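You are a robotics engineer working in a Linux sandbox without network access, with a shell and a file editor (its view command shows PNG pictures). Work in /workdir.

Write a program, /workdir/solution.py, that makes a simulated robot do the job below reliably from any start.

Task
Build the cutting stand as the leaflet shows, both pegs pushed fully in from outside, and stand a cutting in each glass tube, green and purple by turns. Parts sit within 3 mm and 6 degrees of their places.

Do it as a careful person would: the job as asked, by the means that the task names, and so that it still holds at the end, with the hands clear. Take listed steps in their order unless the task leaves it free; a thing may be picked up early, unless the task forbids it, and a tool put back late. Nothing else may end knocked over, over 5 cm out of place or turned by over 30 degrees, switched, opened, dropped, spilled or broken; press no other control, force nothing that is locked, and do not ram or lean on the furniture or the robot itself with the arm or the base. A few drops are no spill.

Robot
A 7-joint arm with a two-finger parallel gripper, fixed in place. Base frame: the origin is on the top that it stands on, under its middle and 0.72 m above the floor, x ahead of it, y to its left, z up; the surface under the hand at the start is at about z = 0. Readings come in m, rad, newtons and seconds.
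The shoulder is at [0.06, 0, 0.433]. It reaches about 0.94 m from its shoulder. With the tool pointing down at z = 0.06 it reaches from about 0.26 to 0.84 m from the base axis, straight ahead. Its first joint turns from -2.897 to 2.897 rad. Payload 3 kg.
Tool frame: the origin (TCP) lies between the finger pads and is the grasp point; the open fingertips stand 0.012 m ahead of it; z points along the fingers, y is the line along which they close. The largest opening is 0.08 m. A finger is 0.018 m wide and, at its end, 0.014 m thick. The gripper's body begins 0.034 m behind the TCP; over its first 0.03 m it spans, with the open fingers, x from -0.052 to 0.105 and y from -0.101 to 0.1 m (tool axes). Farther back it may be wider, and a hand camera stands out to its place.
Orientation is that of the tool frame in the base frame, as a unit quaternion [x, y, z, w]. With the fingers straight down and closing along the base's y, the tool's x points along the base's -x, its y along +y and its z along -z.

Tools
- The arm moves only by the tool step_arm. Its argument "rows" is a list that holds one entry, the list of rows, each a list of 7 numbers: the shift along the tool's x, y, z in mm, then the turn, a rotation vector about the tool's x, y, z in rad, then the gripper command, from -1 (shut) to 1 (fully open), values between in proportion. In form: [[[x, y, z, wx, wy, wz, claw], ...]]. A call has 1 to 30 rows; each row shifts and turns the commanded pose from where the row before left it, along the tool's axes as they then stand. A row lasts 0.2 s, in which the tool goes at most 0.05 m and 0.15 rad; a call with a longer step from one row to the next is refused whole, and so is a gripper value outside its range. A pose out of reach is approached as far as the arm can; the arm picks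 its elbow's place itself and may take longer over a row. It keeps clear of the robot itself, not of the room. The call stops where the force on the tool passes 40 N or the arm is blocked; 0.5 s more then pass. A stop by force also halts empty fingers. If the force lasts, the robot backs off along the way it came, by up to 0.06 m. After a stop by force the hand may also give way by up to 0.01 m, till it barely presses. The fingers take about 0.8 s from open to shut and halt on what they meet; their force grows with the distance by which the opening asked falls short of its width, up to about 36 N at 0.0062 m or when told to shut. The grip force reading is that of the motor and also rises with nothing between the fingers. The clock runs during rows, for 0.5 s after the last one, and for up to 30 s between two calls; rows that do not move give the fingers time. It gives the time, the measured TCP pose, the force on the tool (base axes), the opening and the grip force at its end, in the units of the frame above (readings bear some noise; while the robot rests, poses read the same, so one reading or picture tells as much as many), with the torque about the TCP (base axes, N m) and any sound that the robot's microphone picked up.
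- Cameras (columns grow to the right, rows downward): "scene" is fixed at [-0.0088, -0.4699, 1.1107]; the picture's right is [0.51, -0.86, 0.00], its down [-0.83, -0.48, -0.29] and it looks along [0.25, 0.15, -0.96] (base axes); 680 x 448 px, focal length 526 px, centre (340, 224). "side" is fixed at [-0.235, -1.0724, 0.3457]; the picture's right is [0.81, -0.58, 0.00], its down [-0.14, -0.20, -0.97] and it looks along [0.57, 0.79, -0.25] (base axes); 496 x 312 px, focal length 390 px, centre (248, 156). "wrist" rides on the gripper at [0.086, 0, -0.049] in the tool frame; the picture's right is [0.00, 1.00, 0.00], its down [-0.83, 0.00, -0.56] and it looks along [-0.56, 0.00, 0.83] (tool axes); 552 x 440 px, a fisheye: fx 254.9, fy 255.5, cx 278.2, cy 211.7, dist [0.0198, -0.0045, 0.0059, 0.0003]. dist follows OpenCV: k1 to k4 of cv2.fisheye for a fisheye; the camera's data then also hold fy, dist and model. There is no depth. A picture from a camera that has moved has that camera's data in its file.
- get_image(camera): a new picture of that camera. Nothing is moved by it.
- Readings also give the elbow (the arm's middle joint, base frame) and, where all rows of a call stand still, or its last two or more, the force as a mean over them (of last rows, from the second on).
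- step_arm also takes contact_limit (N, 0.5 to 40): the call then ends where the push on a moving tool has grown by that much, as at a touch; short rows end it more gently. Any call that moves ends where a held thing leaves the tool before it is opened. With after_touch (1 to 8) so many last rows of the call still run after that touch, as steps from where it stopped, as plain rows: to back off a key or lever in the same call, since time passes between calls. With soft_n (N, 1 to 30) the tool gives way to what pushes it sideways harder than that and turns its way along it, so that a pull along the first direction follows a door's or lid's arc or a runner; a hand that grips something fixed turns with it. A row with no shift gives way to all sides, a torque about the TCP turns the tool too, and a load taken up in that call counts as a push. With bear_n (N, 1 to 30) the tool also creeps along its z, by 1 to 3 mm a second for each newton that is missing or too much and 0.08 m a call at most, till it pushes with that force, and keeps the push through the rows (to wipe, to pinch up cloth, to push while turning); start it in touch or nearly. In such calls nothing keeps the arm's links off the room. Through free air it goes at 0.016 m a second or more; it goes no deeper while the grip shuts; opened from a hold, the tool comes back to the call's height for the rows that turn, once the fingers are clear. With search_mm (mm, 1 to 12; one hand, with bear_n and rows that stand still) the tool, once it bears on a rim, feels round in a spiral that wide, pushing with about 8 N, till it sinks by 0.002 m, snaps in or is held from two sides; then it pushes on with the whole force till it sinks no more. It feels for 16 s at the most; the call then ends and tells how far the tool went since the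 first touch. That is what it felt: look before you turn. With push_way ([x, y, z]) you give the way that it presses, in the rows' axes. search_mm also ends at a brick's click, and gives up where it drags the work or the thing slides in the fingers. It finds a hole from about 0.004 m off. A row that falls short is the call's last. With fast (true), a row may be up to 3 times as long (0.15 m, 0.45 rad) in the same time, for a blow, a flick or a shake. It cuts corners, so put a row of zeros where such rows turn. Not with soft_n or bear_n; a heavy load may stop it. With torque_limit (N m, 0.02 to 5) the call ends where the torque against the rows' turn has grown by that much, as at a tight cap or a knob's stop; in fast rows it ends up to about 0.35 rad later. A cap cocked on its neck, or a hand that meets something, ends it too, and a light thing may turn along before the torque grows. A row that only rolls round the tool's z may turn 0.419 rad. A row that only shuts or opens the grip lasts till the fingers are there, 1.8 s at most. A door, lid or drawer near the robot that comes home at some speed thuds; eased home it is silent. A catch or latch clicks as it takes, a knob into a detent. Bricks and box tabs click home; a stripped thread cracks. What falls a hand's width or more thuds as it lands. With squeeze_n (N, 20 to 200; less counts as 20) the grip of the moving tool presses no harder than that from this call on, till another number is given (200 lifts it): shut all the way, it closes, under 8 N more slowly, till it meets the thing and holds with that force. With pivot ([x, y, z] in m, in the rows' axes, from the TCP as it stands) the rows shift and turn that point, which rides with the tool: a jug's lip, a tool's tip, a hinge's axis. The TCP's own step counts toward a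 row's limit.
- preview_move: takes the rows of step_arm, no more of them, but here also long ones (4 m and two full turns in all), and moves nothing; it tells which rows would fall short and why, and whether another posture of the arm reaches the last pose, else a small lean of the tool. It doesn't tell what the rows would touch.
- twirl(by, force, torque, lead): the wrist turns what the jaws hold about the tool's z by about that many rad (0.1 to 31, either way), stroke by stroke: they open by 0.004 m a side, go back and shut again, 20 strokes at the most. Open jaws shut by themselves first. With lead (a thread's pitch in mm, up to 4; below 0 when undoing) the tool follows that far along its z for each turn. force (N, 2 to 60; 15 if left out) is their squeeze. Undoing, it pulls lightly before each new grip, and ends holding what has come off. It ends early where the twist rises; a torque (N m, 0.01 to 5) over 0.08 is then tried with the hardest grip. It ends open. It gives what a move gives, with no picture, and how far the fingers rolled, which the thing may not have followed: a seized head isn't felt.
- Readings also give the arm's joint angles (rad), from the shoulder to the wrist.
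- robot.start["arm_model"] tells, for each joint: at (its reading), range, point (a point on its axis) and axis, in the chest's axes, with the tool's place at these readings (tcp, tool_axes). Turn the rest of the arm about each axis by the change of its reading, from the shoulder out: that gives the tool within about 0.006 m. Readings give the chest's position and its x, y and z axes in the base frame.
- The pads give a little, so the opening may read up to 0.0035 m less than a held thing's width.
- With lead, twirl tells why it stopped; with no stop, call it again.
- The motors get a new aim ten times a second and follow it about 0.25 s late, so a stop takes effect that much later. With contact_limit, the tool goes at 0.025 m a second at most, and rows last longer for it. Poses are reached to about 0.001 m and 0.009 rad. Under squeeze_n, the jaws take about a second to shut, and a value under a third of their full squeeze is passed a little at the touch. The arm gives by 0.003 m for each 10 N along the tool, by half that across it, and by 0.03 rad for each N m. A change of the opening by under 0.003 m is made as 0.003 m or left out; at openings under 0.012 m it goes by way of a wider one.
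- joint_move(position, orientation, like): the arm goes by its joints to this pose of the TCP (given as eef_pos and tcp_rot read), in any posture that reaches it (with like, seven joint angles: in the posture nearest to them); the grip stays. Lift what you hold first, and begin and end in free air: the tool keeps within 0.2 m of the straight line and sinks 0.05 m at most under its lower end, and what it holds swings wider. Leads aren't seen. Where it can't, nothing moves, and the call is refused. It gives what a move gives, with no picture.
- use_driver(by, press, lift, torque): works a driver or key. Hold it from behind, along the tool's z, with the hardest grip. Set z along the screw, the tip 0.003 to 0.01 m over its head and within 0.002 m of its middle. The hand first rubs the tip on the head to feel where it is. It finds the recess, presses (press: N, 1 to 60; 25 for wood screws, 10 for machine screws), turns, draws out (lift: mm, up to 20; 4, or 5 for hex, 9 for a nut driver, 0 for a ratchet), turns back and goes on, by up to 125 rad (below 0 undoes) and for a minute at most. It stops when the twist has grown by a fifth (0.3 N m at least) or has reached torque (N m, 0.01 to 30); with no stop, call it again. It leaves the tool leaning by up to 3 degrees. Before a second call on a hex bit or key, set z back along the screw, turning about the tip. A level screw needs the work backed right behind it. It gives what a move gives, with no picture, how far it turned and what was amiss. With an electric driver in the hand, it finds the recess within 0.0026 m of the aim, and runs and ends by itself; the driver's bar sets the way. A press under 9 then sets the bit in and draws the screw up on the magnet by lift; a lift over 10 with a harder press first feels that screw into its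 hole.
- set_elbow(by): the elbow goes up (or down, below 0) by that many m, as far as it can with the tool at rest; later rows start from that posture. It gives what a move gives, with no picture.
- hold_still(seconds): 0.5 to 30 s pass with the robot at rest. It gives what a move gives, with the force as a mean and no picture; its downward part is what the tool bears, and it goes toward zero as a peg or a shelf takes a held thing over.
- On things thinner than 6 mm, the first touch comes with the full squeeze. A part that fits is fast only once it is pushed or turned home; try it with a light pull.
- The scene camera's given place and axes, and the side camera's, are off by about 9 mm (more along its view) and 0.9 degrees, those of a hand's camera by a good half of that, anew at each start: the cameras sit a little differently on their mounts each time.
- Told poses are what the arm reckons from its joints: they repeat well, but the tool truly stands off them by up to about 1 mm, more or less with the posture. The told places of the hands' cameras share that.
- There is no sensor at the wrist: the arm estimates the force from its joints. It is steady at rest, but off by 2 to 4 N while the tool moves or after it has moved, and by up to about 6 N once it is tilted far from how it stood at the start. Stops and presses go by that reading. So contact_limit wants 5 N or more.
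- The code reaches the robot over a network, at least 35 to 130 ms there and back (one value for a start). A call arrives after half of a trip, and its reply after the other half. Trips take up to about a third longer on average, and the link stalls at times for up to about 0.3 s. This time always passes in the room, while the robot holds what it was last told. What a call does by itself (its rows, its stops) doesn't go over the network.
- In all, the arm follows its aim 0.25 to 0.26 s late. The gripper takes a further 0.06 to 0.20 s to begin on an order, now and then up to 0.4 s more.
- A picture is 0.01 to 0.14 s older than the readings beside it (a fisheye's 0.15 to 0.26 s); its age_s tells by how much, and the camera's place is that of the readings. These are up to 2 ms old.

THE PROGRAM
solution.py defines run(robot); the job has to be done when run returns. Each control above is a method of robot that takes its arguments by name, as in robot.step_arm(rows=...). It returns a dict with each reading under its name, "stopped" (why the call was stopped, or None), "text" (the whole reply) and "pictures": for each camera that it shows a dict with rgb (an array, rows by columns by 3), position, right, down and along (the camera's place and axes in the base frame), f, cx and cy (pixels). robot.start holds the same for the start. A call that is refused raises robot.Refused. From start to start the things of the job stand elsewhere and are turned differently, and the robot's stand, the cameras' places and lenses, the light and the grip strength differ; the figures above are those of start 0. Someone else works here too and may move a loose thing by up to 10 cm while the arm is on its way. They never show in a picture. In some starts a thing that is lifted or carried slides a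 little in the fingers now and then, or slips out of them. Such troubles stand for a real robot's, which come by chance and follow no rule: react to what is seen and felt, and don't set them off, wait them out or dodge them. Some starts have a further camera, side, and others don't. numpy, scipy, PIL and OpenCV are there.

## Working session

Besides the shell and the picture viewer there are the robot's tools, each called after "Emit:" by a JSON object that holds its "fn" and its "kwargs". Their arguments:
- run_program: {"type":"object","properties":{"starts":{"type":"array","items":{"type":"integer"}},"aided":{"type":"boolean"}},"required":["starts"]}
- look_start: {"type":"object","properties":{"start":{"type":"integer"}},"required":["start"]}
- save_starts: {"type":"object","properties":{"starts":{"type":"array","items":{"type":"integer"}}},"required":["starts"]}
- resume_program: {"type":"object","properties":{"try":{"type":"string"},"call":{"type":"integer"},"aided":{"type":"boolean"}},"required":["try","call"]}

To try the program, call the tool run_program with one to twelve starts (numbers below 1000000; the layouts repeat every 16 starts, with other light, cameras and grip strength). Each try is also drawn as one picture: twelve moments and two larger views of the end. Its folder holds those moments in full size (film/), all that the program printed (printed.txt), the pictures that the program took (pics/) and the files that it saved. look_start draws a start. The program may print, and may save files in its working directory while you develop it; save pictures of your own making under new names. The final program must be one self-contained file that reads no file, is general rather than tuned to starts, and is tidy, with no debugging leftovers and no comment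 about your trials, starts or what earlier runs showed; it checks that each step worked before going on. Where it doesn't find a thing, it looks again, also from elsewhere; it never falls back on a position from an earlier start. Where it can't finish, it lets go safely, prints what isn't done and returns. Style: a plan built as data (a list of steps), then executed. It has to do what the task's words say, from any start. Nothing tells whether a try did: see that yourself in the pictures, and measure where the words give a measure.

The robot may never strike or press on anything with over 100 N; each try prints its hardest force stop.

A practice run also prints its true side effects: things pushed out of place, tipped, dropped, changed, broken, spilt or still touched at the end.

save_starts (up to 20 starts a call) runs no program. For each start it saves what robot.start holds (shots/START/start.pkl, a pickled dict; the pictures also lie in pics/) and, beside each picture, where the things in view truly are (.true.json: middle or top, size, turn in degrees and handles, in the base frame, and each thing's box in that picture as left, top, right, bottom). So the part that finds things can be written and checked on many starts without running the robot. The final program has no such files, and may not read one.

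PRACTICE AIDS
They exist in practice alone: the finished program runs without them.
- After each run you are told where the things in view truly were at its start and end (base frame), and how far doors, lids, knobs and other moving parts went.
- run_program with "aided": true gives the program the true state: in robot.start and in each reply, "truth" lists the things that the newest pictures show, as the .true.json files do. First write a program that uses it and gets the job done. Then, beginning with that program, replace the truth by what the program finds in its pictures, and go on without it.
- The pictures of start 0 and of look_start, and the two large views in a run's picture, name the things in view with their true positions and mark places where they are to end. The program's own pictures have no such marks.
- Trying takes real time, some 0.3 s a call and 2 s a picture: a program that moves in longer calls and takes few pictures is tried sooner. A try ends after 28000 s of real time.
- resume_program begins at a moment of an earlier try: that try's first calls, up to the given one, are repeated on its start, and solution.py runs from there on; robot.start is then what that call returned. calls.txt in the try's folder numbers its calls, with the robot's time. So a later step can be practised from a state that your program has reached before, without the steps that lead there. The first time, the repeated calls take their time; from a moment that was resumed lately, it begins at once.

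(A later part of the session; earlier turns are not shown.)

Emit:
{"fn": "run_program", "kwargs": {"starts": [30012,30013,30014,30015,30016,30017,30018,30019,30020,30021,30022,30023]}}

```text
start 30012: the program ran to its end; ended at 7072 s after 3840 calls; force stops 0; side effects: none; picture: runs/069_start30012/film.png
truly, at the start (base frame, m): cutting stand base middle [0.328, 0.378, 0.011], turned 76.0 degrees; stand end middle [0.218, 0.131, 0.067], turned 85.0 degrees; cross peg middle [0.414, 0.115, 0.015], turned -65.0 degrees; stand end middle [0.297, 0.125, 0.067], turned 85.0 degrees; cross peg middle [0.369, 0.118, 0.015], turned -65.0 degrees; lower rail middle [0.295, 0.035, 0.02], turned 175.0 degrees; top rail middle [0.288, -0.052, 0.02], turned 175.0 degrees; glass tube middle [0.335, 0.59, 0.066], turned 90.0 degrees; mint cutting middle [0.13, 0.462, 0.009], turned 138.0 degrees; glass tube middle [0.335, 0.64, 0.066], turned 90.0 degrees; inch plant cutting middle [0.143, 0.684, 0.027], turned 169.0 degrees; glass tube middle [0.335, 0.69, 0.066], turned 90.0 degrees; mint cutting middle [0.132, 0.669, 0.013], turned 129.0 degrees; glass tube middle [0.335, 0.74, 0.066], turned 90.0 degrees; inch plant cutting middle [0.178, 0.84, 0.013], turned -50.0 degrees; glass tube middle [0.335, 0.79, 0.066], turned 90.0 degrees
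truly, at the end (base frame, m): cutting stand base middle [0.328, 0.378, 0.011], turned 76.0 degrees; stand end middle [0.218, 0.131, 0.067], turned 85.0 degrees; cross peg middle [0.414, 0.115, 0.015], turned -43.0 degrees; stand end middle [0.393, 0.34, 0.059], turned -150.0 degrees; cross peg middle [0.369, 0.118, 0.015], turned -43.0 degrees; lower rail middle [0.295, 0.035, 0.02], turned 175.0 degrees; top rail middle [0.288, -0.052, 0.02], turned 175.0 degrees; glass tube middle [0.335, 0.59, 0.066], turned 90.0 degrees; mint cutting middle [0.13, 0.462, 0.009], turned 138.0 degrees; glass tube middle [0.335, 0.64, 0.066], turned 90.0 degrees; inch plant cutting middle [0.143, 0.684, 0.027], turned 169.0 degrees; glass tube middle [0.335, 0.69, 0.066], turned 90.0 degrees; mint cutting middle [0.132, 0.669, 0.013], turned 129.0 degrees; glass tube middle [0.335, 0.74, 0.066], turned 90.0 degrees; inch plant cutting middle [0.178, 0.84, 0.013], turned -50.0 degrees; glass tube middle [0.335, 0.79, 0.066], turned 90.0 degrees
11 messages; last: end in the base: the end can't be brought to its place | Not done: end in the base; end in the base; room round the tray; lower rail on the ends; t real 8492

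start 30013: the program ran to its end; ended at 1266 s after 707 calls; force stops 0; side effects: none; picture: runs/069_start30013/film.png
truly, at the start (base frame, m): cutting stand base middle [0.341, 0.35, 0.011], turned 90.0 degrees; stand end middle [0.194, 0.112, 0.067], turned 93.0 degrees; cross peg middle [0.391, 0.121, 0.015], turned -58.0 degrees; stand end middle [0.274, 0.116, 0.067], turned 93.0 degrees; cross peg middle [0.346, 0.118, 0.015], turned -58.0 degrees; lower rail middle [0.283, 0.026, 0.02], turned -177.0 degrees; top rail middle [0.287, -0.061, 0.02], turned -177.0 degrees; glass tube middle [0.335, 0.59, 0.066], turned 90.0 degrees; mint cutting middle [0.242, 0.573, 0.013], turned -23.0 degrees; glass tube middle [0.335, 0.64, 0.066], turned 90.0 degrees; inch plant cutting middle [0.127, 0.76, 0.012], turned -166.0 degrees; glass tube middle [0.335, 0.69, 0.066], turned 90.0 degrees; mint cutting middle [0.131, 0.606, 0.014], turned -19.0 degrees; glass tube middle [0.335, 0.74, 0.066], turned 90.0 degrees; inch plant cutting middle [0.23, 0.819, 0.013], turned 39.0 degrees; glass tube middle [0.335, 0.79, 0.066], turned 90.0 degrees
truly, at the end (base frame, m): cutting stand base middle [0.341, 0.353, 0.011], turned 89.0 degrees; stand end middle [0.34, 0.235, 0.063], turned 89.0 degrees; cross peg middle [0.34, 0.233, 0.106], turned -90.0 degrees; stand end middle [0.343, 0.471, 0.063], turned 89.0 degrees; cross peg middle [0.343, 0.473, 0.106], turned -100.0 degrees; lower rail middle [0.341, 0.353, 0.051], turned -91.0 degrees; top rail middle [0.341, 0.353, 0.093], turned -91.0 degrees; glass tube middle [0.341, 0.353, 0.075], turned 31.0 degrees; mint cutting middle [0.343, 0.429, 0.102], turned -96.0 degrees; glass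 tube middle [0.341, 0.392, 0.075], turned -46.0 degrees; inch plant cutting middle [0.345, 0.39, 0.102], turned -151.0 degrees; glass tube middle [0.342, 0.433, 0.075], turned -165.0 degrees; mint cutting middle [0.341, 0.277, 0.102], turned -86.0 degrees; glass tube middle [0.34, 0.312, 0.075], turned 74.0 degrees; inch plant cutting middle [0.342, 0.311, 0.102], turned -167.0 degrees; glass tube middle [0.34, 0.274, 0.075], turned -61.0 degrees
2 messages; last: purple cutting in tube 4: the purple cutting is hard to get at | The stand is built, with a cutting in each tube. real 1766

start 30014: the program ran to its end; ended at 1116 s after 670 calls; force stops 0; side effects: none; picture: runs/069_start30014/film.png
truly, at the start (base frame, m): cutting stand base middle [0.337, 0.39, 0.011], turned 65.0 degrees; stand end middle [0.227, 0.131, 0.067], turned 85.0 degrees; cross peg middle [0.423, 0.112, 0.015], turned -66.0 degrees; stand end middle [0.306, 0.124, 0.067], turned 85.0 degrees; cross peg middle [0.378, 0.116, 0.015], turned -66.0 degrees; lower rail middle [0.303, 0.034, 0.02], turned 175.0 degrees; top rail middle [0.295, -0.053, 0.02], turned 175.0 degrees; glass tube middle [0.335, 0.59, 0.066], turned 90.0 degrees; mint cutting middle [0.213, 0.55, 0.013], turned 81.0 degrees; glass tube middle [0.335, 0.64, 0.066], turned 90.0 degrees; inch plant cutting middle [0.218, 0.739, 0.086], turned 90.0 degrees; glass tube middle [0.335, 0.69, 0.066], turned 90.0 degrees; mint cutting middle [0.218, 0.64, 0.086], turned 90.0 degrees; glass tube middle [0.335, 0.74, 0.066], turned 90.0 degrees; inch plant cutting middle [0.05, 0.758, 0.008], turned -125.0 degrees; glass tube middle [0.335, 0.79, 0.066], turned 90.0 degrees
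truly, at the end (base frame, m): cutting stand base middle [0.319, 0.35, 0.011], turned 65.0 degrees; stand end middle [0.27, 0.242, 0.063], turned 65.0 degrees; cross peg middle [0.268, 0.24, 0.106], turned -114.0 degrees; stand end middle [0.368, 0.456, 0.063], turned 65.0 degrees; cross peg middle [0.37, 0.459, 0.106], turned 53.0 degrees; lower rail middle [0.319, 0.349, 0.051], turned -115.0 degrees; top rail middle [0.319, 0.349, 0.093], turned -115.0 degrees; glass tube middle [0.317, 0.349, 0.075], turned -9.0 degrees; mint cutting middle [0.284, 0.272, 0.102], turned 129.0 degrees; glass tube middle [0.352, 0.421, 0.075], turned -160.0 degrees; inch plant cutting middle [0.301, 0.307, 0.102], turned 172.0 degrees; glass tube middle [0.335, 0.386, 0.075], turned 6.0 degrees; mint cutting middle [0.355, 0.428, 0.102], turned -77.0 degrees; glass tube middle [0.302, 0.313, 0.075], turned 81.0 degrees; inch plant cutting middle [0.339, 0.384, 0.102], turned -176.0 degrees; glass tube middle [0.285, 0.276, 0.075], turned -85.0 degrees
1 messages; last: The stand is built, with a cutting in each tube. real 1606

start 30015: the program ran to its end; ended at 1343 s after 748 calls; force stops 0; side effects: none; picture: runs/069_start30015/film.png
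truly, at the start (base frame, m): cutting stand base middle [0.213, -0.324, 0.011], turned -74.0 degrees; stand end middle [0.353, -0.068, 0.067], turned -91.0 degrees; cross peg middle [0.156, -0.064, 0.015], turned 119.0 degrees; stand end middle [0.273, -0.067, 0.067], turned -91.0 degrees; cross peg middle [0.201, -0.065, 0.015], turned 119.0 degrees; lower rail middle [0.269, 0.023, 0.02], turned -1.0 degrees; top rail middle [0.269, 0.11, 0.02], turned -1.0 degrees; glass tube middle [0.215, -0.54, 0.066], turned -90.0 degrees; mint cutting middle [0.37, -0.472, 0.013], turned 176.0 degrees; glass tube middle [0.215, -0.59, 0.066], turned -90.0 degrees; inch plant cutting middle [0.332, -0.689, 0.086], turned -90.0 degrees; glass tube middle [0.215, -0.64, 0.066], turned -90.0 degrees; mint cutting middle [0.462, -0.597, 0.014], turned 11.0 degrees; glass tube middle [0.215, -0.69, 0.066], turned -90.0 degrees; inch plant cutting middle [0.394, -0.772, 0.012], turned -85.0 degrees; glass tube middle [0.215, -0.74, 0.066], turned -90.0 degrees
truly, at the end (base frame, m): cutting stand base middle [0.234, -0.283, 0.011], turned -110.0 degrees; stand end middle [0.193, -0.394, 0.063], turned 69.0 degrees; cross peg middle [0.192, -0.396, 0.106], turned 63.0 degrees; stand end middle [0.276, -0.173, 0.063], turned -111.0 degrees; cross peg middle [0.276, -0.171, 0.106], turned 66.0 degrees; lower rail middle [0.234, -0.283, 0.051], turned -111.0 degrees; top rail middle [0.235, -0.283, 0.093], turned -111.0 degrees; glass tube middle [0.234, -0.282, 0.075], turned 159.0 degrees; mint cutting middle [0.26, -0.211, 0.102], turned -140.0 degrees; glass tube middle [0.22, -0.32, 0.075], turned 55.0 degrees; inch plant cutting middle [0.217, -0.321, 0.102], turned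 -136.0 degrees; glass tube middle [0.248, -0.246, 0.075], turned -96.0 degrees; mint cutting middle [0.209, -0.354, 0.102], turned -120.0 degrees; glass tube middle [0.262, -0.209, 0.075], turned 112.0 degrees; inch plant cutting middle [0.246, -0.248, 0.102], turned -149.0 degrees; glass tube middle [0.206, -0.357, 0.075], turned 101.0 degrees
1 messages; last: The stand is built, with a cutting in each tube. real 1880

start 30016: the program ran to its end; ended at 1112 s after 633 calls; force stops 0; side effects: none; picture: runs/069_start30016/film.png
truly, at the start (base frame, m): cutting stand base middle [0.212, -0.216, 0.011], turned -61.0 degrees; stand end middle [0.382, 0.046, 0.067], turned -90.0 degrees; cross peg middle [0.185, 0.048, 0.015], turned 119.0 degrees; stand end middle [0.302, 0.046, 0.067], turned -90.0 degrees; cross peg middle [0.23, 0.048, 0.015], turned 119.0 degrees; lower rail middle [0.298, 0.136, 0.02], turned 0.0 degrees; top rail middle [0.298, 0.223, 0.02], turned 0.0 degrees; glass tube middle [0.215, -0.44, 0.066], turned -90.0 degrees; mint cutting middle [0.332, -0.44, 0.086], turned -90.0 degrees; glass tube middle [0.215, -0.49, 0.066], turned -90.0 degrees; inch plant cutting middle [0.436, -0.568, 0.013], turned -71.0 degrees; glass tube middle [0.215, -0.54, 0.066], turned -90.0 degrees; mint cutting middle [0.332, -0.49, 0.086], turned -90.0 degrees; glass tube middle [0.215, -0.59, 0.066], turned -90.0 degrees; inch plant cutting middle [0.24, -0.696, 0.008], turned 79.0 degrees; glass tube middle [0.215, -0.64, 0.066], turned -90.0 degrees
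truly, at the end (base frame, m): cutting stand base middle [0.289, -0.186, 0.011], turned -91.0 degrees; stand end middle [0.287, -0.305, 0.063], turned -91.0 degrees; cross peg middle [0.287, -0.307, 0.106], turned -28.0 degrees; stand end middle [0.291, -0.069, 0.063], turned -91.0 degrees; cross peg middle [0.291, -0.066, 0.106], turned 90.0 degrees; lower rail middle [0.289, -0.186, 0.051], turned -91.0 degrees; top rail middle [0.289, -0.186, 0.093], turned -91.0 degrees; glass tube middle [0.288, -0.226, 0.075], turned -142.0 degrees; mint cutting middle [0.289, -0.109, 0.102], turned 70.0 degrees; glass tube middle [0.29, -0.106, 0.075], turned 154.0 degrees; inch plant cutting middle [0.293, -0.143, 0.102], turned 70.0 degrees; glass tube middle [0.289, -0.187, 0.075], turned -29.0 degrees; mint cutting middle [0.285, -0.186, 0.102], turned 30.0 degrees; glass tube middle [0.287, -0.266, 0.075], turned 93.0 degrees; inch plant cutting middle [0.287, -0.23, 0.102], turned -115.0 degrees; glass tube middle [0.289, -0.146, 0.075], turned 132.0 degrees
1 messages; last: The stand is built, with a cutting in each tube. real 1590

start 30017: the program ran to its end; ended at 1033 s after 603 calls; force stops 0; side effects: none; picture: runs/069_start30017/film.png
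truly, at the start (base frame, m): cutting stand base middle [0.556, 0.071, 0.011], turned 50.0 degrees; stand end middle [0.293, -0.028, 0.067], turned 32.0 degrees; cross peg middle [0.396, -0.196, 0.015], turned -119.0 degrees; stand end middle [0.335, -0.096, 0.067], turned 32.0 degrees; cross peg middle [0.372, -0.158, 0.015], turned -119.0 degrees; lower rail middle [0.261, -0.148, 0.02], turned 122.0 degrees; top rail middle [0.187, -0.194, 0.02], turned 122.0 degrees; glass tube middle [0.689, 0.216, 0.066], turned 45.0 degrees; mint cutting middle [0.545, 0.285, 0.009], turned 15.0 degrees; glass tube middle [0.725, 0.251, 0.066], turned 45.0 degrees; inch plant cutting middle [0.652, 0.485, 0.011], turned -51.0 degrees; glass tube middle [0.76, 0.287, 0.066], turned 45.0 degrees; mint cutting middle [0.642, 0.334, 0.086], turned 45.0 degrees; glass tube middle [0.795, 0.322, 0.066], turned 45.0 degrees; inch plant cutting middle [0.697, 0.424, 0.056], turned -171.0 degrees; glass tube middle [0.831, 0.357, 0.066], turned 45.0 degrees
truly, at the end (base frame, m): cutting stand base middle [0.507, 0.046, 0.011], turned 50.0 degrees; stand end middle [0.431, -0.045, 0.063], turned 50.0 degrees; cross peg middle [0.43, -0.047, 0.106], turned -122.0 degrees; stand end middle [0.582, 0.136, 0.063], turned -130.0 degrees; cross peg middle [0.584, 0.138, 0.106], turned -167.0 degrees; lower rail middle [0.507, 0.046, 0.051], turned -130.0 degrees; top rail middle [0.507, 0.046, 0.093], turned -130.0 degrees; glass tube middle [0.508, 0.046, 0.075], turned -70.0 degrees; mint cutting middle [0.504, 0.049, 0.102], turned 89.0 degrees; glass tube middle [0.558, 0.107, 0.075], turned -24.0 degrees; inch plant cutting middle [0.484, 0.009, 0.102], turned 177.0 degrees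; glass tube middle [0.533, 0.077, 0.075], turned -142.0 degrees; mint cutting middle [0.557, 0.11, 0.102], turned 121.0 degrees; glass tube middle [0.481, 0.014, 0.075], turned -175.0 degrees; inch plant cutting middle [0.537, 0.074, 0.102], turned -139.0 degrees; glass tube middle [0.456, -0.016, 0.075], turned 80.0 degrees
1 messages; last: The stand is built, with a cutting in each tube. real 1470

start 30018: the program ran to its end; ended at 1318 s after 739 calls; force stops 0; side effects: none; picture: runs/069_start30018/film.png
truly, at the start (base frame, m): cutting stand base middle [0.241, -0.281, 0.011], turned -89.0 degrees; stand end middle [0.365, -0.058, 0.067], turned -88.0 degrees; cross peg middle [0.168, -0.065, 0.015], turned 122.0 degrees; stand end middle [0.285, -0.061, 0.067], turned -88.0 degrees; cross peg middle [0.213, -0.063, 0.015], turned 122.0 degrees; lower rail middle [0.277, 0.028, 0.02], turned 2.0 degrees; top rail middle [0.273, 0.115, 0.02], turned 2.0 degrees; glass tube middle [0.22, -0.56, 0.066], turned -93.0 degrees; mint cutting middle [0.308, -0.546, 0.013], turned 121.0 degrees; glass tube middle [0.217, -0.61, 0.066], turned -93.0 degrees; inch plant cutting middle [0.28, -0.743, 0.012], turned -5.0 degrees; glass tube middle [0.214, -0.66, 0.066], turned -93.0 degrees; mint cutting middle [0.334, -0.617, 0.086], turned -93.0 degrees; glass tube middle [0.211, -0.71, 0.066], turned -93.0 degrees; inch plant cutting middle [0.383, -0.792, 0.013], turned 152.0 degrees; glass tube middle [0.208, -0.76, 0.066], turned -93.0 degrees
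truly, at the end (base frame, m): cutting stand base middle [0.26, -0.284, 0.011], turned -100.0 degrees; stand end middle [0.239, -0.4, 0.063], turned 80.0 degrees; cross peg middle [0.238, -0.403, 0.106], turned -100.0 degrees; stand end middle [0.281, -0.168, 0.063], turned -100.0 degrees; cross peg middle [0.281, -0.166, 0.106], turned 78.0 degrees; lower rail middle [0.26, -0.285, 0.051], turned -100.0 degrees; top rail middle [0.26, -0.285, 0.093], turned -100.0 degrees; glass tube middle [0.274, -0.207, 0.075], turned 109.0 degrees; mint cutting middle [0.272, -0.204, 0.102], turned -116.0 degrees; glass tube middle [0.259, -0.284, 0.075], turned -129.0 degrees; inch plant cutting middle [0.255, -0.326, 0.102], turned 9.0 degrees; glass tube middle [0.245, -0.363, 0.075], turned 126.0 degrees; mint cutting middle [0.248, -0.362, 0.102], turned 76.0 degrees; glass tube middle [0.253, -0.323, 0.075], turned 64.0 degrees; inch plant cutting middle [0.263, -0.244, 0.102], turned -167.0 degrees; glass tube middle [0.266, -0.244, 0.075], turned -173.0 degrees
2 messages; last: purple cutting in tube 2: the purple cutting is hard to get at | The stand is built, with a cutting in each tube. real 1816

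start 30019: the program ran to its end; ended at 1130 s after 664 calls; force stops 0; side effects: none; picture: runs/069_start30019/film.png
truly, at the start (base frame, m): cutting stand base middle [0.35, 0.313, 0.011], turned 85.0 degrees; stand end middle [0.223, 0.087, 0.067], turned 91.0 degrees; cross peg middle [0.42, 0.088, 0.015], turned -60.0 degrees; stand end middle [0.303, 0.088, 0.067], turned 91.0 degrees; cross peg middle [0.375, 0.088, 0.015], turned -60.0 degrees; lower rail middle [0.309, -0.002, 0.02], turned -179.0 degrees; top rail middle [0.31, -0.089, 0.02], turned -179.0 degrees; glass tube middle [0.335, 0.54, 0.066], turned 90.0 degrees; mint cutting middle [0.212, 0.497, 0.011], turned 85.0 degrees; glass tube middle [0.335, 0.59, 0.066], turned 90.0 degrees; inch plant cutting middle [0.218, 0.692, 0.086], turned 94.0 degrees; glass tube middle [0.335, 0.64, 0.066], turned 90.0 degrees; mint cutting middle [0.194, 0.625, 0.05], turned -165.0 degrees; glass tube middle [0.335, 0.69, 0.066], turned 90.0 degrees; inch plant cutting middle [0.14, 0.829, 0.008], turned -63.0 degrees; glass tube middle [0.335, 0.74, 0.066], turned 90.0 degrees
truly, at the end (base frame, m): cutting stand base middle [0.349, 0.302, 0.011], turned 84.0 degrees; stand end middle [0.337, 0.184, 0.063], turned 84.0 degrees; cross peg middle [0.337, 0.182, 0.106], turned -65.0 degrees; stand end middle [0.361, 0.419, 0.063], turned 84.0 degrees; cross peg middle [0.361, 0.421, 0.106], turned -108.0 degrees; lower rail middle [0.349, 0.301, 0.051], turned -96.0 degrees; top rail middle [0.349, 0.301, 0.093], turned -96.0 degrees; glass tube middle [0.353, 0.341, 0.075], turned -36.0 degrees; mint cutting middle [0.345, 0.302, 0.102], turned 133.0 degrees; glass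 tube middle [0.358, 0.381, 0.075], turned -170.0 degrees; inch plant cutting middle [0.35, 0.344, 0.102], turned 133.0 degrees; glass tube middle [0.346, 0.262, 0.075], turned 24.0 degrees; mint cutting middle [0.361, 0.383, 0.102], turned -103.0 degrees; glass tube middle [0.349, 0.302, 0.075], turned 10.0 degrees; inch plant cutting middle [0.347, 0.257, 0.102], turned -153.0 degrees; glass tube middle [0.341, 0.221, 0.075], turned 24.0 degrees
1 messages; last: The stand is built, with a cutting in each tube. real 1574

start 30020: the program ran to its end; ended at 1045 s after 622 calls; force stops 0; side effects: none; picture: runs/069_start30020/film.png
truly, at the start (base frame, m): cutting stand base middle [0.334, 0.34, 0.011], turned 100.0 degrees; stand end middle [0.185, 0.098, 0.067], turned 92.0 degrees; cross peg middle [0.382, 0.103, 0.015], turned -59.0 degrees; stand end middle [0.265, 0.101, 0.067], turned 92.0 degrees; cross peg middle [0.337, 0.102, 0.015], turned -59.0 degrees; lower rail middle [0.272, 0.011, 0.02], turned -178.0 degrees; top rail middle [0.275, -0.076, 0.02], turned -178.0 degrees; glass tube middle [0.335, 0.59, 0.066], turned 90.0 degrees; mint cutting middle [0.226, 0.624, 0.071], turned -142.0 degrees; glass tube middle [0.335, 0.64, 0.066], turned 90.0 degrees; inch plant cutting middle [0.136, 0.747, 0.012], turned -63.0 degrees; glass tube middle [0.335, 0.69, 0.066], turned 90.0 degrees; mint cutting middle [0.221, 0.642, 0.086], turned 93.0 degrees; glass tube middle [0.335, 0.74, 0.066], turned 90.0 degrees; inch plant cutting middle [0.218, 0.789, 0.086], turned 90.0 degrees; glass tube middle [0.335, 0.79, 0.066], turned 90.0 degrees
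truly, at the end (base frame, m): cutting stand base middle [0.333, 0.344, 0.011], turned 100.0 degrees; stand end middle [0.353, 0.227, 0.063], turned 100.0 degrees; cross peg middle [0.354, 0.224, 0.106], turned -80.0 degrees; stand end middle [0.313, 0.46, 0.063], turned 100.0 degrees; cross peg middle [0.313, 0.462, 0.106], turned -79.0 degrees; lower rail middle [0.333, 0.343, 0.051], turned -80.0 degrees; top rail middle [0.333, 0.343, 0.093], turned -80.0 degrees; glass tube middle [0.319, 0.422, 0.075], turned -155.0 degrees; mint cutting middle [0.342, 0.26, 0.102], turned 115.0 degrees; glass tube middle [0.333, 0.343, 0.075], turned 24.0 degrees; inch plant cutting middle [0.327, 0.377, 0.102], turned -158.0 degrees; glass tube middle [0.326, 0.382, 0.075], turned -51.0 degrees; mint cutting middle [0.318, 0.419, 0.102], turned -72.0 degrees; glass tube middle [0.339, 0.303, 0.075], turned -50.0 degrees; inch plant cutting middle [0.336, 0.3, 0.102], turned 77.0 degrees; glass tube middle [0.346, 0.264, 0.075], turned 115.0 degrees
1 messages; last: The stand is built, with a cutting in each tube. real 1575

start 30021: the program ran to its end; ended at 1253 s after 727 calls; force stops 1, the hardest at 59 N; side effects: none; picture: runs/069_start30021/film.png
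truly, at the start (base frame, m): cutting stand base middle [0.41, -0.316, 0.011], turned -1.0 degrees; stand end middle [0.187, -0.194, 0.067], turned 1.0 degrees; cross peg middle [0.189, -0.391, 0.015], turned -150.0 degrees; stand end middle [0.188, -0.274, 0.067], turned 1.0 degrees; cross peg middle [0.188, -0.346, 0.015], turned -150.0 degrees; lower rail middle [0.098, -0.28, 0.02], turned 91.0 degrees; top rail middle [0.011, -0.282, 0.02], turned 91.0 degrees; glass tube middle [0.64, -0.335, 0.066], turned 0.0 degrees; mint cutting middle [0.59, -0.231, 0.014], turned 22.0 degrees; glass tube middle [0.69, -0.335, 0.066], turned 0.0 degrees; inch plant cutting middle [0.79, -0.218, 0.086], turned 0.0 degrees; glass tube middle [0.74, -0.335, 0.066], turned 0.0 degrees; mint cutting middle [0.639, -0.135, 0.014], turned -106.0 degrees; glass tube middle [0.79, -0.335, 0.066], turned 0.0 degrees; inch plant cutting middle [0.839, -0.218, 0.086], turned 0.0 degrees; glass tube middle [0.84, -0.335, 0.066], turned 0.0 degrees
truly, at the end (base frame, m): cutting stand base middle [0.408, -0.317, 0.011], turned -2.0 degrees; stand end middle [0.29, -0.313, 0.063], turned -1.0 degrees; cross peg middle [0.288, -0.313, 0.106], turned 179.0 degrees; stand end middle [0.526, -0.32, 0.063], turned -1.0 degrees; cross peg middle [0.529, -0.32, 0.106], turned 95.0 degrees; lower rail middle [0.407, -0.316, 0.051], turned 178.0 degrees; top rail middle [0.407, -0.317, 0.093], turned 178.0 degrees; glass tube middle [0.407, -0.317, 0.075], turned 58.0 degrees; mint cutting middle [0.487, -0.315, 0.102], turned 44.0 degrees; glass tube middle [0.487, -0.319, 0.075], turned 104.0 degrees; inch plant cutting middle [0.363, -0.313, 0.102], turned 67.0 degrees; glass tube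 middle [0.447, -0.317, 0.075], turned 164.0 degrees; mint cutting middle [0.402, -0.318, 0.102], turned 172.0 degrees; glass tube middle [0.367, -0.316, 0.075], turned 134.0 degrees; inch plant cutting middle [0.443, -0.315, 0.102], turned 146.0 degrees; glass tube middle [0.328, -0.314, 0.075], turned 12.0 degrees
6 messages; last: green cutting in tube 3: the green cutting isn't where it was | The stand is built, with a cutting in each tube. real 1782

start 30022: the program ran to its end; ended at 1448 s after 785 calls; force stops 0; side effects: none; picture: runs/069_start30022/film.png
truly, at the start (base frame, m): cutting stand base middle [0.314, 0.353, 0.011], turned 82.0 degrees; stand end middle [0.196, 0.102, 0.067], turned 94.0 degrees; cross peg middle [0.392, 0.113, 0.015], turned -57.0 degrees; stand end middle [0.275, 0.107, 0.067], turned 94.0 degrees; cross peg middle [0.347, 0.11, 0.015], turned -57.0 degrees; lower rail middle [0.286, 0.017, 0.02], turned -176.0 degrees; top rail middle [0.291, -0.07, 0.02], turned -176.0 degrees; glass tube middle [0.338, 0.603, 0.066], turned 91.0 degrees; mint cutting middle [0.192, 0.564, 0.013], turned 66.0 degrees; glass tube middle [0.337, 0.653, 0.066], turned 91.0 degrees; inch plant cutting middle [0.269, 0.783, 0.012], turned -165.0 degrees; glass tube middle [0.336, 0.703, 0.066], turned 91.0 degrees; mint cutting middle [0.071, 0.669, 0.013], turned -105.0 degrees; glass tube middle [0.335, 0.753, 0.066], turned 91.0 degrees; inch plant cutting middle [0.131, 0.83, 0.008], turned -52.0 degrees; glass tube middle [0.334, 0.803, 0.066], turned 91.0 degrees
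truly, at the end (base frame, m): cutting stand base middle [0.312, 0.352, 0.011], turned 82.0 degrees; stand end middle [0.295, 0.236, 0.063], turned 82.0 degrees; cross peg middle [0.295, 0.234, 0.106], turned -64.0 degrees; stand end middle [0.329, 0.469, 0.063], turned 82.0 degrees; cross peg middle [0.33, 0.471, 0.106], turned 88.0 degrees; lower rail middle [0.312, 0.352, 0.051], turned -98.0 degrees; top rail middle [0.312, 0.353, 0.093], turned -98.0 degrees; glass tube middle [0.318, 0.392, 0.075], turned -39.0 degrees; mint cutting middle [0.299, 0.27, 0.102], turned 143.0 degrees; glass tube middle [0.324, 0.431, 0.075], turned 37.0 degrees; inch plant cutting middle [0.307, 0.309, 0.102], turned -162.0 degrees; glass tube middle [0.312, 0.352, 0.075], turned 16.0 degrees; mint cutting middle [0.316, 0.353, 0.102], turned 176.0 degrees; glass tube middle [0.305, 0.312, 0.075], turned 126.0 degrees; inch plant cutting middle [0.316, 0.395, 0.102], turned 140.0 degrees; glass tube middle [0.3, 0.274, 0.075], turned 97.0 degrees
2 messages; last: green cutting in tube 5: the green cutting couldn't be reached | The stand is built, with a cutting in each tube. real 1937

start 30023: the program ran to its end; ended at 1210 s after 671 calls; force stops 0; side effects: none; picture: runs/069_start30023/film.png
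truly, at the start (base frame, m): cutting stand base middle [0.346, 0.053, 0.011], turned -139.0 degrees; stand end middle [0.613, 0.14, 0.067], turned -137.0 degrees; cross peg middle [0.48, 0.286, 0.015], turned 72.0 degrees; stand end middle [0.559, 0.199, 0.067], turned -137.0 degrees; cross peg middle [0.511, 0.252, 0.015], turned 72.0 degrees; lower rail middle [0.621, 0.264, 0.02], turned -47.0 degrees; top rail middle [0.685, 0.323, 0.02], turned -47.0 degrees; glass tube middle [0.194, -0.12, 0.066], turned -135.0 degrees; mint cutting middle [0.36, -0.255, 0.013], turned -139.0 degrees; glass tube middle [0.158, -0.156, 0.066], turned -135.0 degrees; inch plant cutting middle [0.171, -0.309, 0.086], turned -135.0 degrees; glass tube middle [0.123, -0.191, 0.066], turned -135.0 degrees; mint cutting middle [0.305, -0.313, 0.013], turned 174.0 degrees; glass tube middle [0.088, -0.226, 0.066], turned -135.0 degrees; inch plant cutting middle [0.1, -0.327, 0.013], turned 129.0 degrees; glass tube middle [0.053, -0.262, 0.066], turned -135.0 degrees
truly, at the end (base frame, m): cutting stand base middle [0.372, 0.064, 0.011], turned -116.0 degrees; stand end middle [0.423, 0.17, 0.063], turned -116.0 degrees; cross peg middle [0.32, -0.045, 0.106], turned -116.0 degrees; stand end middle [0.321, -0.043, 0.063], turned -116.0 degrees; cross peg middle [0.424, 0.172, 0.106], turned -92.0 degrees; lower rail middle [0.372, 0.063, 0.051], turned 64.0 degrees; top rail middle [0.372, 0.063, 0.093], turned 64.0 degrees; glass tube middle [0.372, 0.064, 0.075], turned -85.0 degrees; mint cutting middle [0.336, -0.012, 0.102], turned -127.0 degrees; glass tube middle [0.338, -0.009, 0.075], turned 168.0 degrees; inch plant cutting middle [0.386, 0.098, 0.103], turned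 -51.0 degrees; glass tube middle [0.356, 0.027, 0.075], turned -147.0 degrees; mint cutting middle [0.372, 0.06, 0.102], turned 127.0 degrees; glass tube middle [0.407, 0.135, 0.075], turned 65.0 degrees; inch plant cutting middle [0.352, 0.024, 0.102], turned 115.0 degrees; glass tube middle [0.389, 0.099, 0.075], turned 16.0 degrees
1 messages; last: The stand is built, with a cutting in each tube. real 1767
```

```bash
cd /workdir; sed -n 1,90p runs/069_start30012/log.txt | cut -c1-190
```

```text
[0] === step survey of the table t 0 cpu 0
[34] === step room round the base t 71.1 cpu 39
[34] === step end in the base t 71.1 cpu 40
[34] take end False (np.float64(2.4), array([  0.,   0.,  86., 180.,   0.,  90.]))
[39] recognise end Match(share=0.7220623563043773, count=96) [-0.44  0.35  0.71  0.05 -0.15 -1.23]
[42] width 0.0122 squeeze 33.9 off [-0.17  0.55  0.06  0.07  0.06 -0.  ]
  [45] REFUSED joint_move: it found no way there; nothing moved
  [46] REFUSED joint_move: it found no way there; nothing moved
  [48] REFUSED joint_move: it found no way there; nothing moved
[53]     held 0.74 72 [-0.17 -0.05  0.38 -0.01 -0.09  0.01]
[63]   candidate end 0.61 Match(share=0.6599827116112078, count=151) [ 394.26  340.92   18.01   -0.13    0.03 -149.48]
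[63]   candidate end 0.61 Match(share=0.6590248510635589, count=151) [394.29 340.88  17.96   0.1   -0.03  30.52]
[63]   candidate end 0.61 Match(share=0.6599938873983613, count=151) [ 394.29  340.88   17.96   -0.1     0.03 -149.48]
[63]   candidate end 0.25 Match(share=0.2623929074571482, count=209) [283.63 191.2   38.22   0.3    0.39  77.05]
[63]   candidate end 0.25 Match(share=0.2695094068989009, count=209) [ 283.52  191.23   38.22   -0.44   -0.38 -102.95]
[63]   candidate end 0.34 Match(share=0.35854639683947503, count=185) [296.22 190.04  40.92   1.86  -2.09 -92.93]
[63]   candidate end 0.33 Match(share=0.35337713788273817, count=185) [296.33 190.1   41.02  -1.86   2.09  87.02]
[63]   candidate end 0.27 Match(share=0.2912898147601242, count=190) [284.12 188.35  25.8    2.87   2.03  94.69]
[63]   candidate end 0.28 Match(share=0.2946966584909119, count=190) [284.23 188.18  25.51  -2.74  -2.13 -85.44]
[63]   candidate end 0.27 Match(share=0.28831678559625484, count=185) [284.61 199.84  40.57   0.25  -0.55  43.39]
[63]   candidate end 0.27 Match(share=0.2883086205544614, count=185) [ 284.61  199.84   40.57   -0.25    0.55 -136.61]
[63]   candidate end 0.22 Match(share=0.23801481936393917, count=151) [ 368.88  193.67    8.35 -179.25   86.69  -95.25]
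[63]   candidate end 0.29 Match(share=0.3028384239398675, count=216) [286.2  188.65  27.54  -0.17   2.96  63.27]
[63] search end False [ 394.08  340.75   19.43   -0.29   -0.12 -150.27]
[69]   candidate end 0.65 Match(share=0.6907161321462597, count=183) [ 394.28  340.99   18.15    0.23   -0.01 -150.14]
[69]   candidate end 0.23 Match(share=0.24668335479480166, count=148) [ 366.93  192.27    6.52  167.81   86.11 -109.59]
[69]   candidate end 0.24 Match(share=0.25969809909039904, count=187) [278.29 198.05  41.91  -0.04   0.95 -97.52]
[69]   candidate end 0.25 Match(share=0.2637060281400198, count=187) [278.29 198.02  42.04   0.13  -0.87  82.63]
[69]   candidate end 0.33 Match(share=0.3608275805649766, count=154) [ 176.35  454.1     5.04   91.63   86.68 -169.75]
[69]   candidate end 0.27 Match(share=0.2917235980323535, count=191) [ 210.01  537.62    5.07 -161.82   88.86  106.24]
[69]   candidate end 0.65 Match(share=0.6906444260795764, count=183) [ 394.3   340.98   18.13    0.24   -0.   -150.14]
[69]   candidate end 0.65 Match(share=0.6893356446205173, count=183) [394.28 340.99  18.14  -0.23   0.    29.87]
[69]   candidate end 0.31 Match(share=0.3310547804367344, count=161) [ 169.17  541.68    1.25 -125.46   83.68  142.3 ]
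[69]   candidate end 0.25 Match(share=0.26542359638652024, count=188) [223.06 444.83   5.52 -70.8   88.44  23.43]
[69]   candidate end 0.21 Match(share=0.22279147262876772, count=216) [327.89 191.96  39.82   0.18  -1.01  82.41]
[69]   candidate end 0.22 Match(share=0.23019147839823728, count=216) [327.74 191.96  39.89  -0.29   1.01 -97.44]
[69]   candidate end 0.21 Match(share=0.22475636820044284, count=211) [ 290.58  204.61   42.21    0.23    1.36 -128.75]
[69] search end True [ 394.28  340.99   18.15    0.23   -0.01 -150.14]
[69] take end False (np.float64(1.2), array([  0.,   0.,  86., 180.,   0.,  90.]))
[72] recognise end Match(share=0.8190188355467938, count=108) [-0.38  0.04 -0.11  0.02  0.4  -0.17]
[75] width 0.0122 squeeze 34.3 off [-0.37  0.4  -0.16  0.14 -0.03 -0.05]
[80]     held 0.76 73 [-0.41  0.06 -0.01  0.01  0.22 -0.01]
[90]   candidate end 0.63 Match(share=0.6833240873180942, count=152) [ 393.93  341.49   17.99   -0.16   -0.14 -149.13]
[90]   candidate end 0.63 Match(share=0.6843606804905951, count=152) [ 393.92  341.49   17.93   -0.17   -0.15 -149.12]
[90]   candidate end 0.63 Match(share=0.6843607163670264, count=152) [393.92 341.49  17.93   0.17   0.15  30.88]
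[90]   candidate end 0.27 Match(share=0.28985973656572667, count=214) [279.79 191.74  37.38   1.01  -0.15  74.59]
[90]   candidate end 0.27 Match(share=0.28771295262165725, count=214) [ 279.71  191.73   37.32   -1.09    0.12 -105.33]
[90]   candidate end 0.25 Match(share=0.27114432206199396, count=148) [369.68 193.67   8.15 177.77  85.99 -97.12]
[90]   candidate end 0.29 Match(share=0.31424501564032387, count=185) [286.5  188.47  23.99   0.47   2.09  98.43]
[90]   candidate end 0.24 Match(share=0.2574231217150692, count=222) [ 295.53  191.8    39.78   -1.12   -0.36 -101.71]
[90]   candidate end 0.25 Match(share=0.2676828698972781, count=222) [295.52 191.74  39.67   1.13   0.38  78.46]
[90]   candidate end 0.3 Match(share=0.31957041929523655, count=185) [286.5  188.47  23.98  -0.46  -2.08 -81.57]
[90]   candidate end 0.26 Match(share=0.26967806786295356, count=219) [287.64 190.46  27.09  -0.44   0.67  63.45]
[90]   candidate end 0.26 Match(share=0.2723622415062101, count=219) [ 287.63  190.47   27.08    0.44   -0.66 -116.55]
[90]   candidate end 0.24 Match(share=0.25871362391272534, count=213) [ 280.8   201.21   39.61   -0.89    0.53 -146.36]
[90] search end True [393.92 341.49  17.93   0.17   0.15  30.88]
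[90] take end False (np.float64(1.2), array([  0.,   0.,  86., 180.,   0.,  90.]))
[93] recognise end Match(share=0.7707295090098072, count=108) [ 0.01 -0.93 -0.07 -0.26 -0.33 -1.35]
[96] width 0.0122 squeeze 34.1 off [ 0.46  0.01 -0.04  0.07  0.15  0.04]
[101]     held 0.81 78 [-0.98  0.2  -0.37  0.14  0.16 -0.05]
[111]   candidate end 0.6 Match(share=0.6491184932902031, count=149) [ 394.43  340.07   18.31   -0.4     0.   -149.21]
[111]   candidate end 0.6 Match(share=0.6498736890915849, count=149) [394.57 339.92  18.28   0.29  -0.02  30.8 ]
[111]   candidate end 0.6 Match(share=0.6498737036283292, count=149) [ 394.57  339.92   18.28   -0.29    0.02 -149.2 ]
[111]   candidate end 0.3 Match(share=0.3154353003756346, count=196) [280.05 192.23  38.87   0.44   0.28  77.25]
[111]   candidate end 0.3 Match(share=0.3135768810815384, count=195) [ 280.32  192.25   38.94   -0.26   -0.28 -102.65]
[111]   candidate end 0.27 Match(share=0.28059210534882406, count=217) [286.52 189.71  25.06   1.08   0.46  67.2 ]
[111]   candidate end 0.3 Match(share=0.3143480533763002, count=221) [294.58 190.39  38.74   2.46   0.77  78.92]
[111]   candidate end 0.3 Match(share=0.31434803098752434, count=221) [ 294.58  190.39   38.74   -2.46   -0.77 -101.08]
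[111]   candidate end 0.27 Match(share=0.2889306980170038, count=217) [ 286.48  189.7    25.07   -1.1    -0.45 -112.8 ]
[111]   candidate end 0.26 Match(share=0.2765104855290831, count=182) [ 283.81  199.63   40.59    0.04   -1.12 -135.83]
[111]   candidate end 0.26 Match(share=0.2765104933144295, count=182) [283.81 199.63  40.59  -0.04   1.12  44.17]
[111]   candidate end 0.21 Match(share=0.2266915968494695, count=149) [368.24 192.1    6.98 179.6   87.96 -96.09]
[111]   candidate end 0.29 Match(share=0.3100324414931324, count=172) [284.69 188.24  25.67  -1.76   2.08  97.87]
[111] search end False [ 393.83  340.98   19.57   -0.1     0.13 -149.95]
[117]   candidate end 0.62 Match(share=0.657222689095851, count=177) [ 394.42  340.03   18.71    0.23    0.04 -148.97]
[117]   candidate end 0.33 Match(share=0.35395275390573244, count=160) [ 179.78  454.8     7.31  112.24   86.45 -148.04]
[117]   candidate end 0.24 Match(share=0.25955579918524857, count=131) [ 366.28  192.98    7.07 -167.94   86.8   -84.38]
[117]   candidate end 0.26 Match(share=0.28202901936313046, count=162) [280.29 194.41  37.85  -1.91   1.27  82.62]
[117]   candidate end 0.26 Match(share=0.2818881011971898, count=162) [280.18 194.43  37.84   1.89  -1.24 -97.46]
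[117]   candidate end 0.27 Match(share=0.2904845409937492, count=136) [ 169.84  537.9     3.78 -129.79   87.17  141.13]
[117]   candidate end 0.61 Match(share=0.6520485064248942, count=176) [394.43 340.02  18.67  -0.25  -0.05  31.03]
[117]   candidate end 0.61 Match(share=0.6520463710699319, count=176) [ 394.43  340.02   18.67    0.25    0.05 -148.97]
[117]   candidate end 0.28 Match(share=0.2964110065132592, count=189) [212.34 541.22   4.47  38.72  88.96 -54.24]
[117]   candidate end 0.24 Match(share=0.2567188926764313, count=211) [ 289.27  202.09   37.71    0.17   -0.8  -130.41]
[117]   candidate end 0.24 Match(share=0.2567189034977646, count=211) [289.27 202.09  37.71  -0.17   0.8   49.59]
[117]   candidate end 0.24 Match(share=0.25887224449165336, count=176) [ 327.17  191.91   41.86   -0.91   -0.32 -102.26]
[117]   candidate end 0.24 Match(share=0.25469408523973563, count=176) [327.12 191.95  41.83   0.94   0.31  77.65]
[117] search end False [ 393.83  340.98   19.57   -0.1     0.13 -149.95]
[123]   candidate end 0.51 Match(share=0.6488534578365153, count=46) [ 394.71  339.89   19.61   -0.18    0.54 -149.29]
[123]   candidate end 0.39 Match(share=0.4140179661632003, count=220) [872.55 409.2   36.27  -1.43  -0.18  90.05]
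```

```bash
cd /workdir && grep -n '!!\|STOP.*force\|STOP.*block' runs/069_start30021/log.txt | cut -c1-260; grep -n -B12 -A12 "be reached" runs/069_start30022/log.txt | cut -c1-190
```

```text
287:!! tube 5 in the stand: the tube couldn't be reached
361:!! purple cutting in tube 2: the purple cutting wasn't caught
366:!! green cutting in tube 3: the green cutting isn't where it was
372:  [476] STOP the force on the tool passed its limit at 59 N (the readings are from after the stop); the commanded pose is now the measured one F=[3.8, 0.2, 0.0]
373:!! purple cutting in tube 4: the arm met something on its way
417:!! green cutting in tube 3: the green cutting isn't where it was
499:!! The stand is built, with a cutting in each tube.
417-  [631] STOP row 5 touch F=[-2.9, -3.2, 6.3]
418-  [632] STOP row 1 touch F=[-1.3, -3.8, 5.6]
419-[638]     stand 0.68 222 False [310.8  353.66  21.66   0.1   -0.02  81.62] lean 0.0
420-[638]   sight purple cutting Match(share=np.float64(0.8333333333333334), count=24) [-6.56 -5.12 24.08  3.56  3.09 27.62]
421-[641]     stand 0.77 580 False [312.04 352.92  21.28  -0.02   0.08  81.73] lean 0.0
422-[641]   sight purple cutting Match(share=np.float64(0.9722222222222222), count=36) [-8.4   0.39  0.83  5.84  0.23 37.45]
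423-[641] === step green cutting in tube 5 t 1190.3 cpu 97
424-[641] take green cutting False (np.float64(6.5), array([   6.06,    0.08,  116.75, -130.33,   83.43,   49.2 ]))
425-[648] recognise green cutting Match(share=np.float64(0.975), count=40) [ 0.37  0.06  0.54 -0.23 -0.1  -6.76]
426-[648] take green cutting False (np.float64(10.2), array([   6.72,    0.76,  115.13, -156.9 ,   79.1 ,   27.4 ]))
427-[653] recognise green cutting Match(share=np.float64(1.0), count=45) [-0.33 -0.14  0.15 -0.26 -0.1   1.61]
428-  [654] STOP row 13 touch F=[-0.6, 0.2, 1.9]
429:!! green cutting in tube 5: the green cutting couldn't be reached
430-[654] === step green cutting in tube 5 t 1215.3 cpu 101
431-[669] search green cutting True [ 114.72  588.45   10.94  -85.12  -71.04 -112.01]
432-[669] take green cutting False (np.float64(8.2), array([   6.4 ,    0.22,   74.84,  137.04,  -85.96, -135.48]))
433-[676] recognise green cutting Match(share=np.float64(1.0), count=40) [-0.83 -0.3   0.61 -0.4   0.46 -4.74]
434-[676] take green cutting False (np.float64(7.8), array([   5.96,    0.87,  116.74, -134.41,   83.92,   52.81]))
435-[681] recognise green cutting Match(share=np.float64(1.0), count=43) [-0.13 -0.21  0.11 -0.34 -0.05  1.52]
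436-[684] width 0.0043 squeeze 6.8 off [ 0.01  0.24 -0.86 -0.17  0.15 -0.09]
437-[692]     held 1.0 30 [ -1.42  -2.08   1.12 -18.18  -1.75  -5.55]
438-[708] search green cutting True [569.27 312.57   2.7  -79.62 -60.24  94.  ]
439-[708] take green cutting True (np.float64(5.5), array([   8.3 ,   -4.72,  112.35, -180.  ,   75.  ,  -29.64]))
440-[714] recognise green cutting Match(share=np.float64(0.9782608695652174), count=46) [ -1.59  -0.25   0.24  -0.03   0.28 -13.45]
441-[714] take green cutting True (np.float64(5.2), array([   9.18,   -2.65,  112.35, -180.  ,   75.  ,  -16.08]))
```

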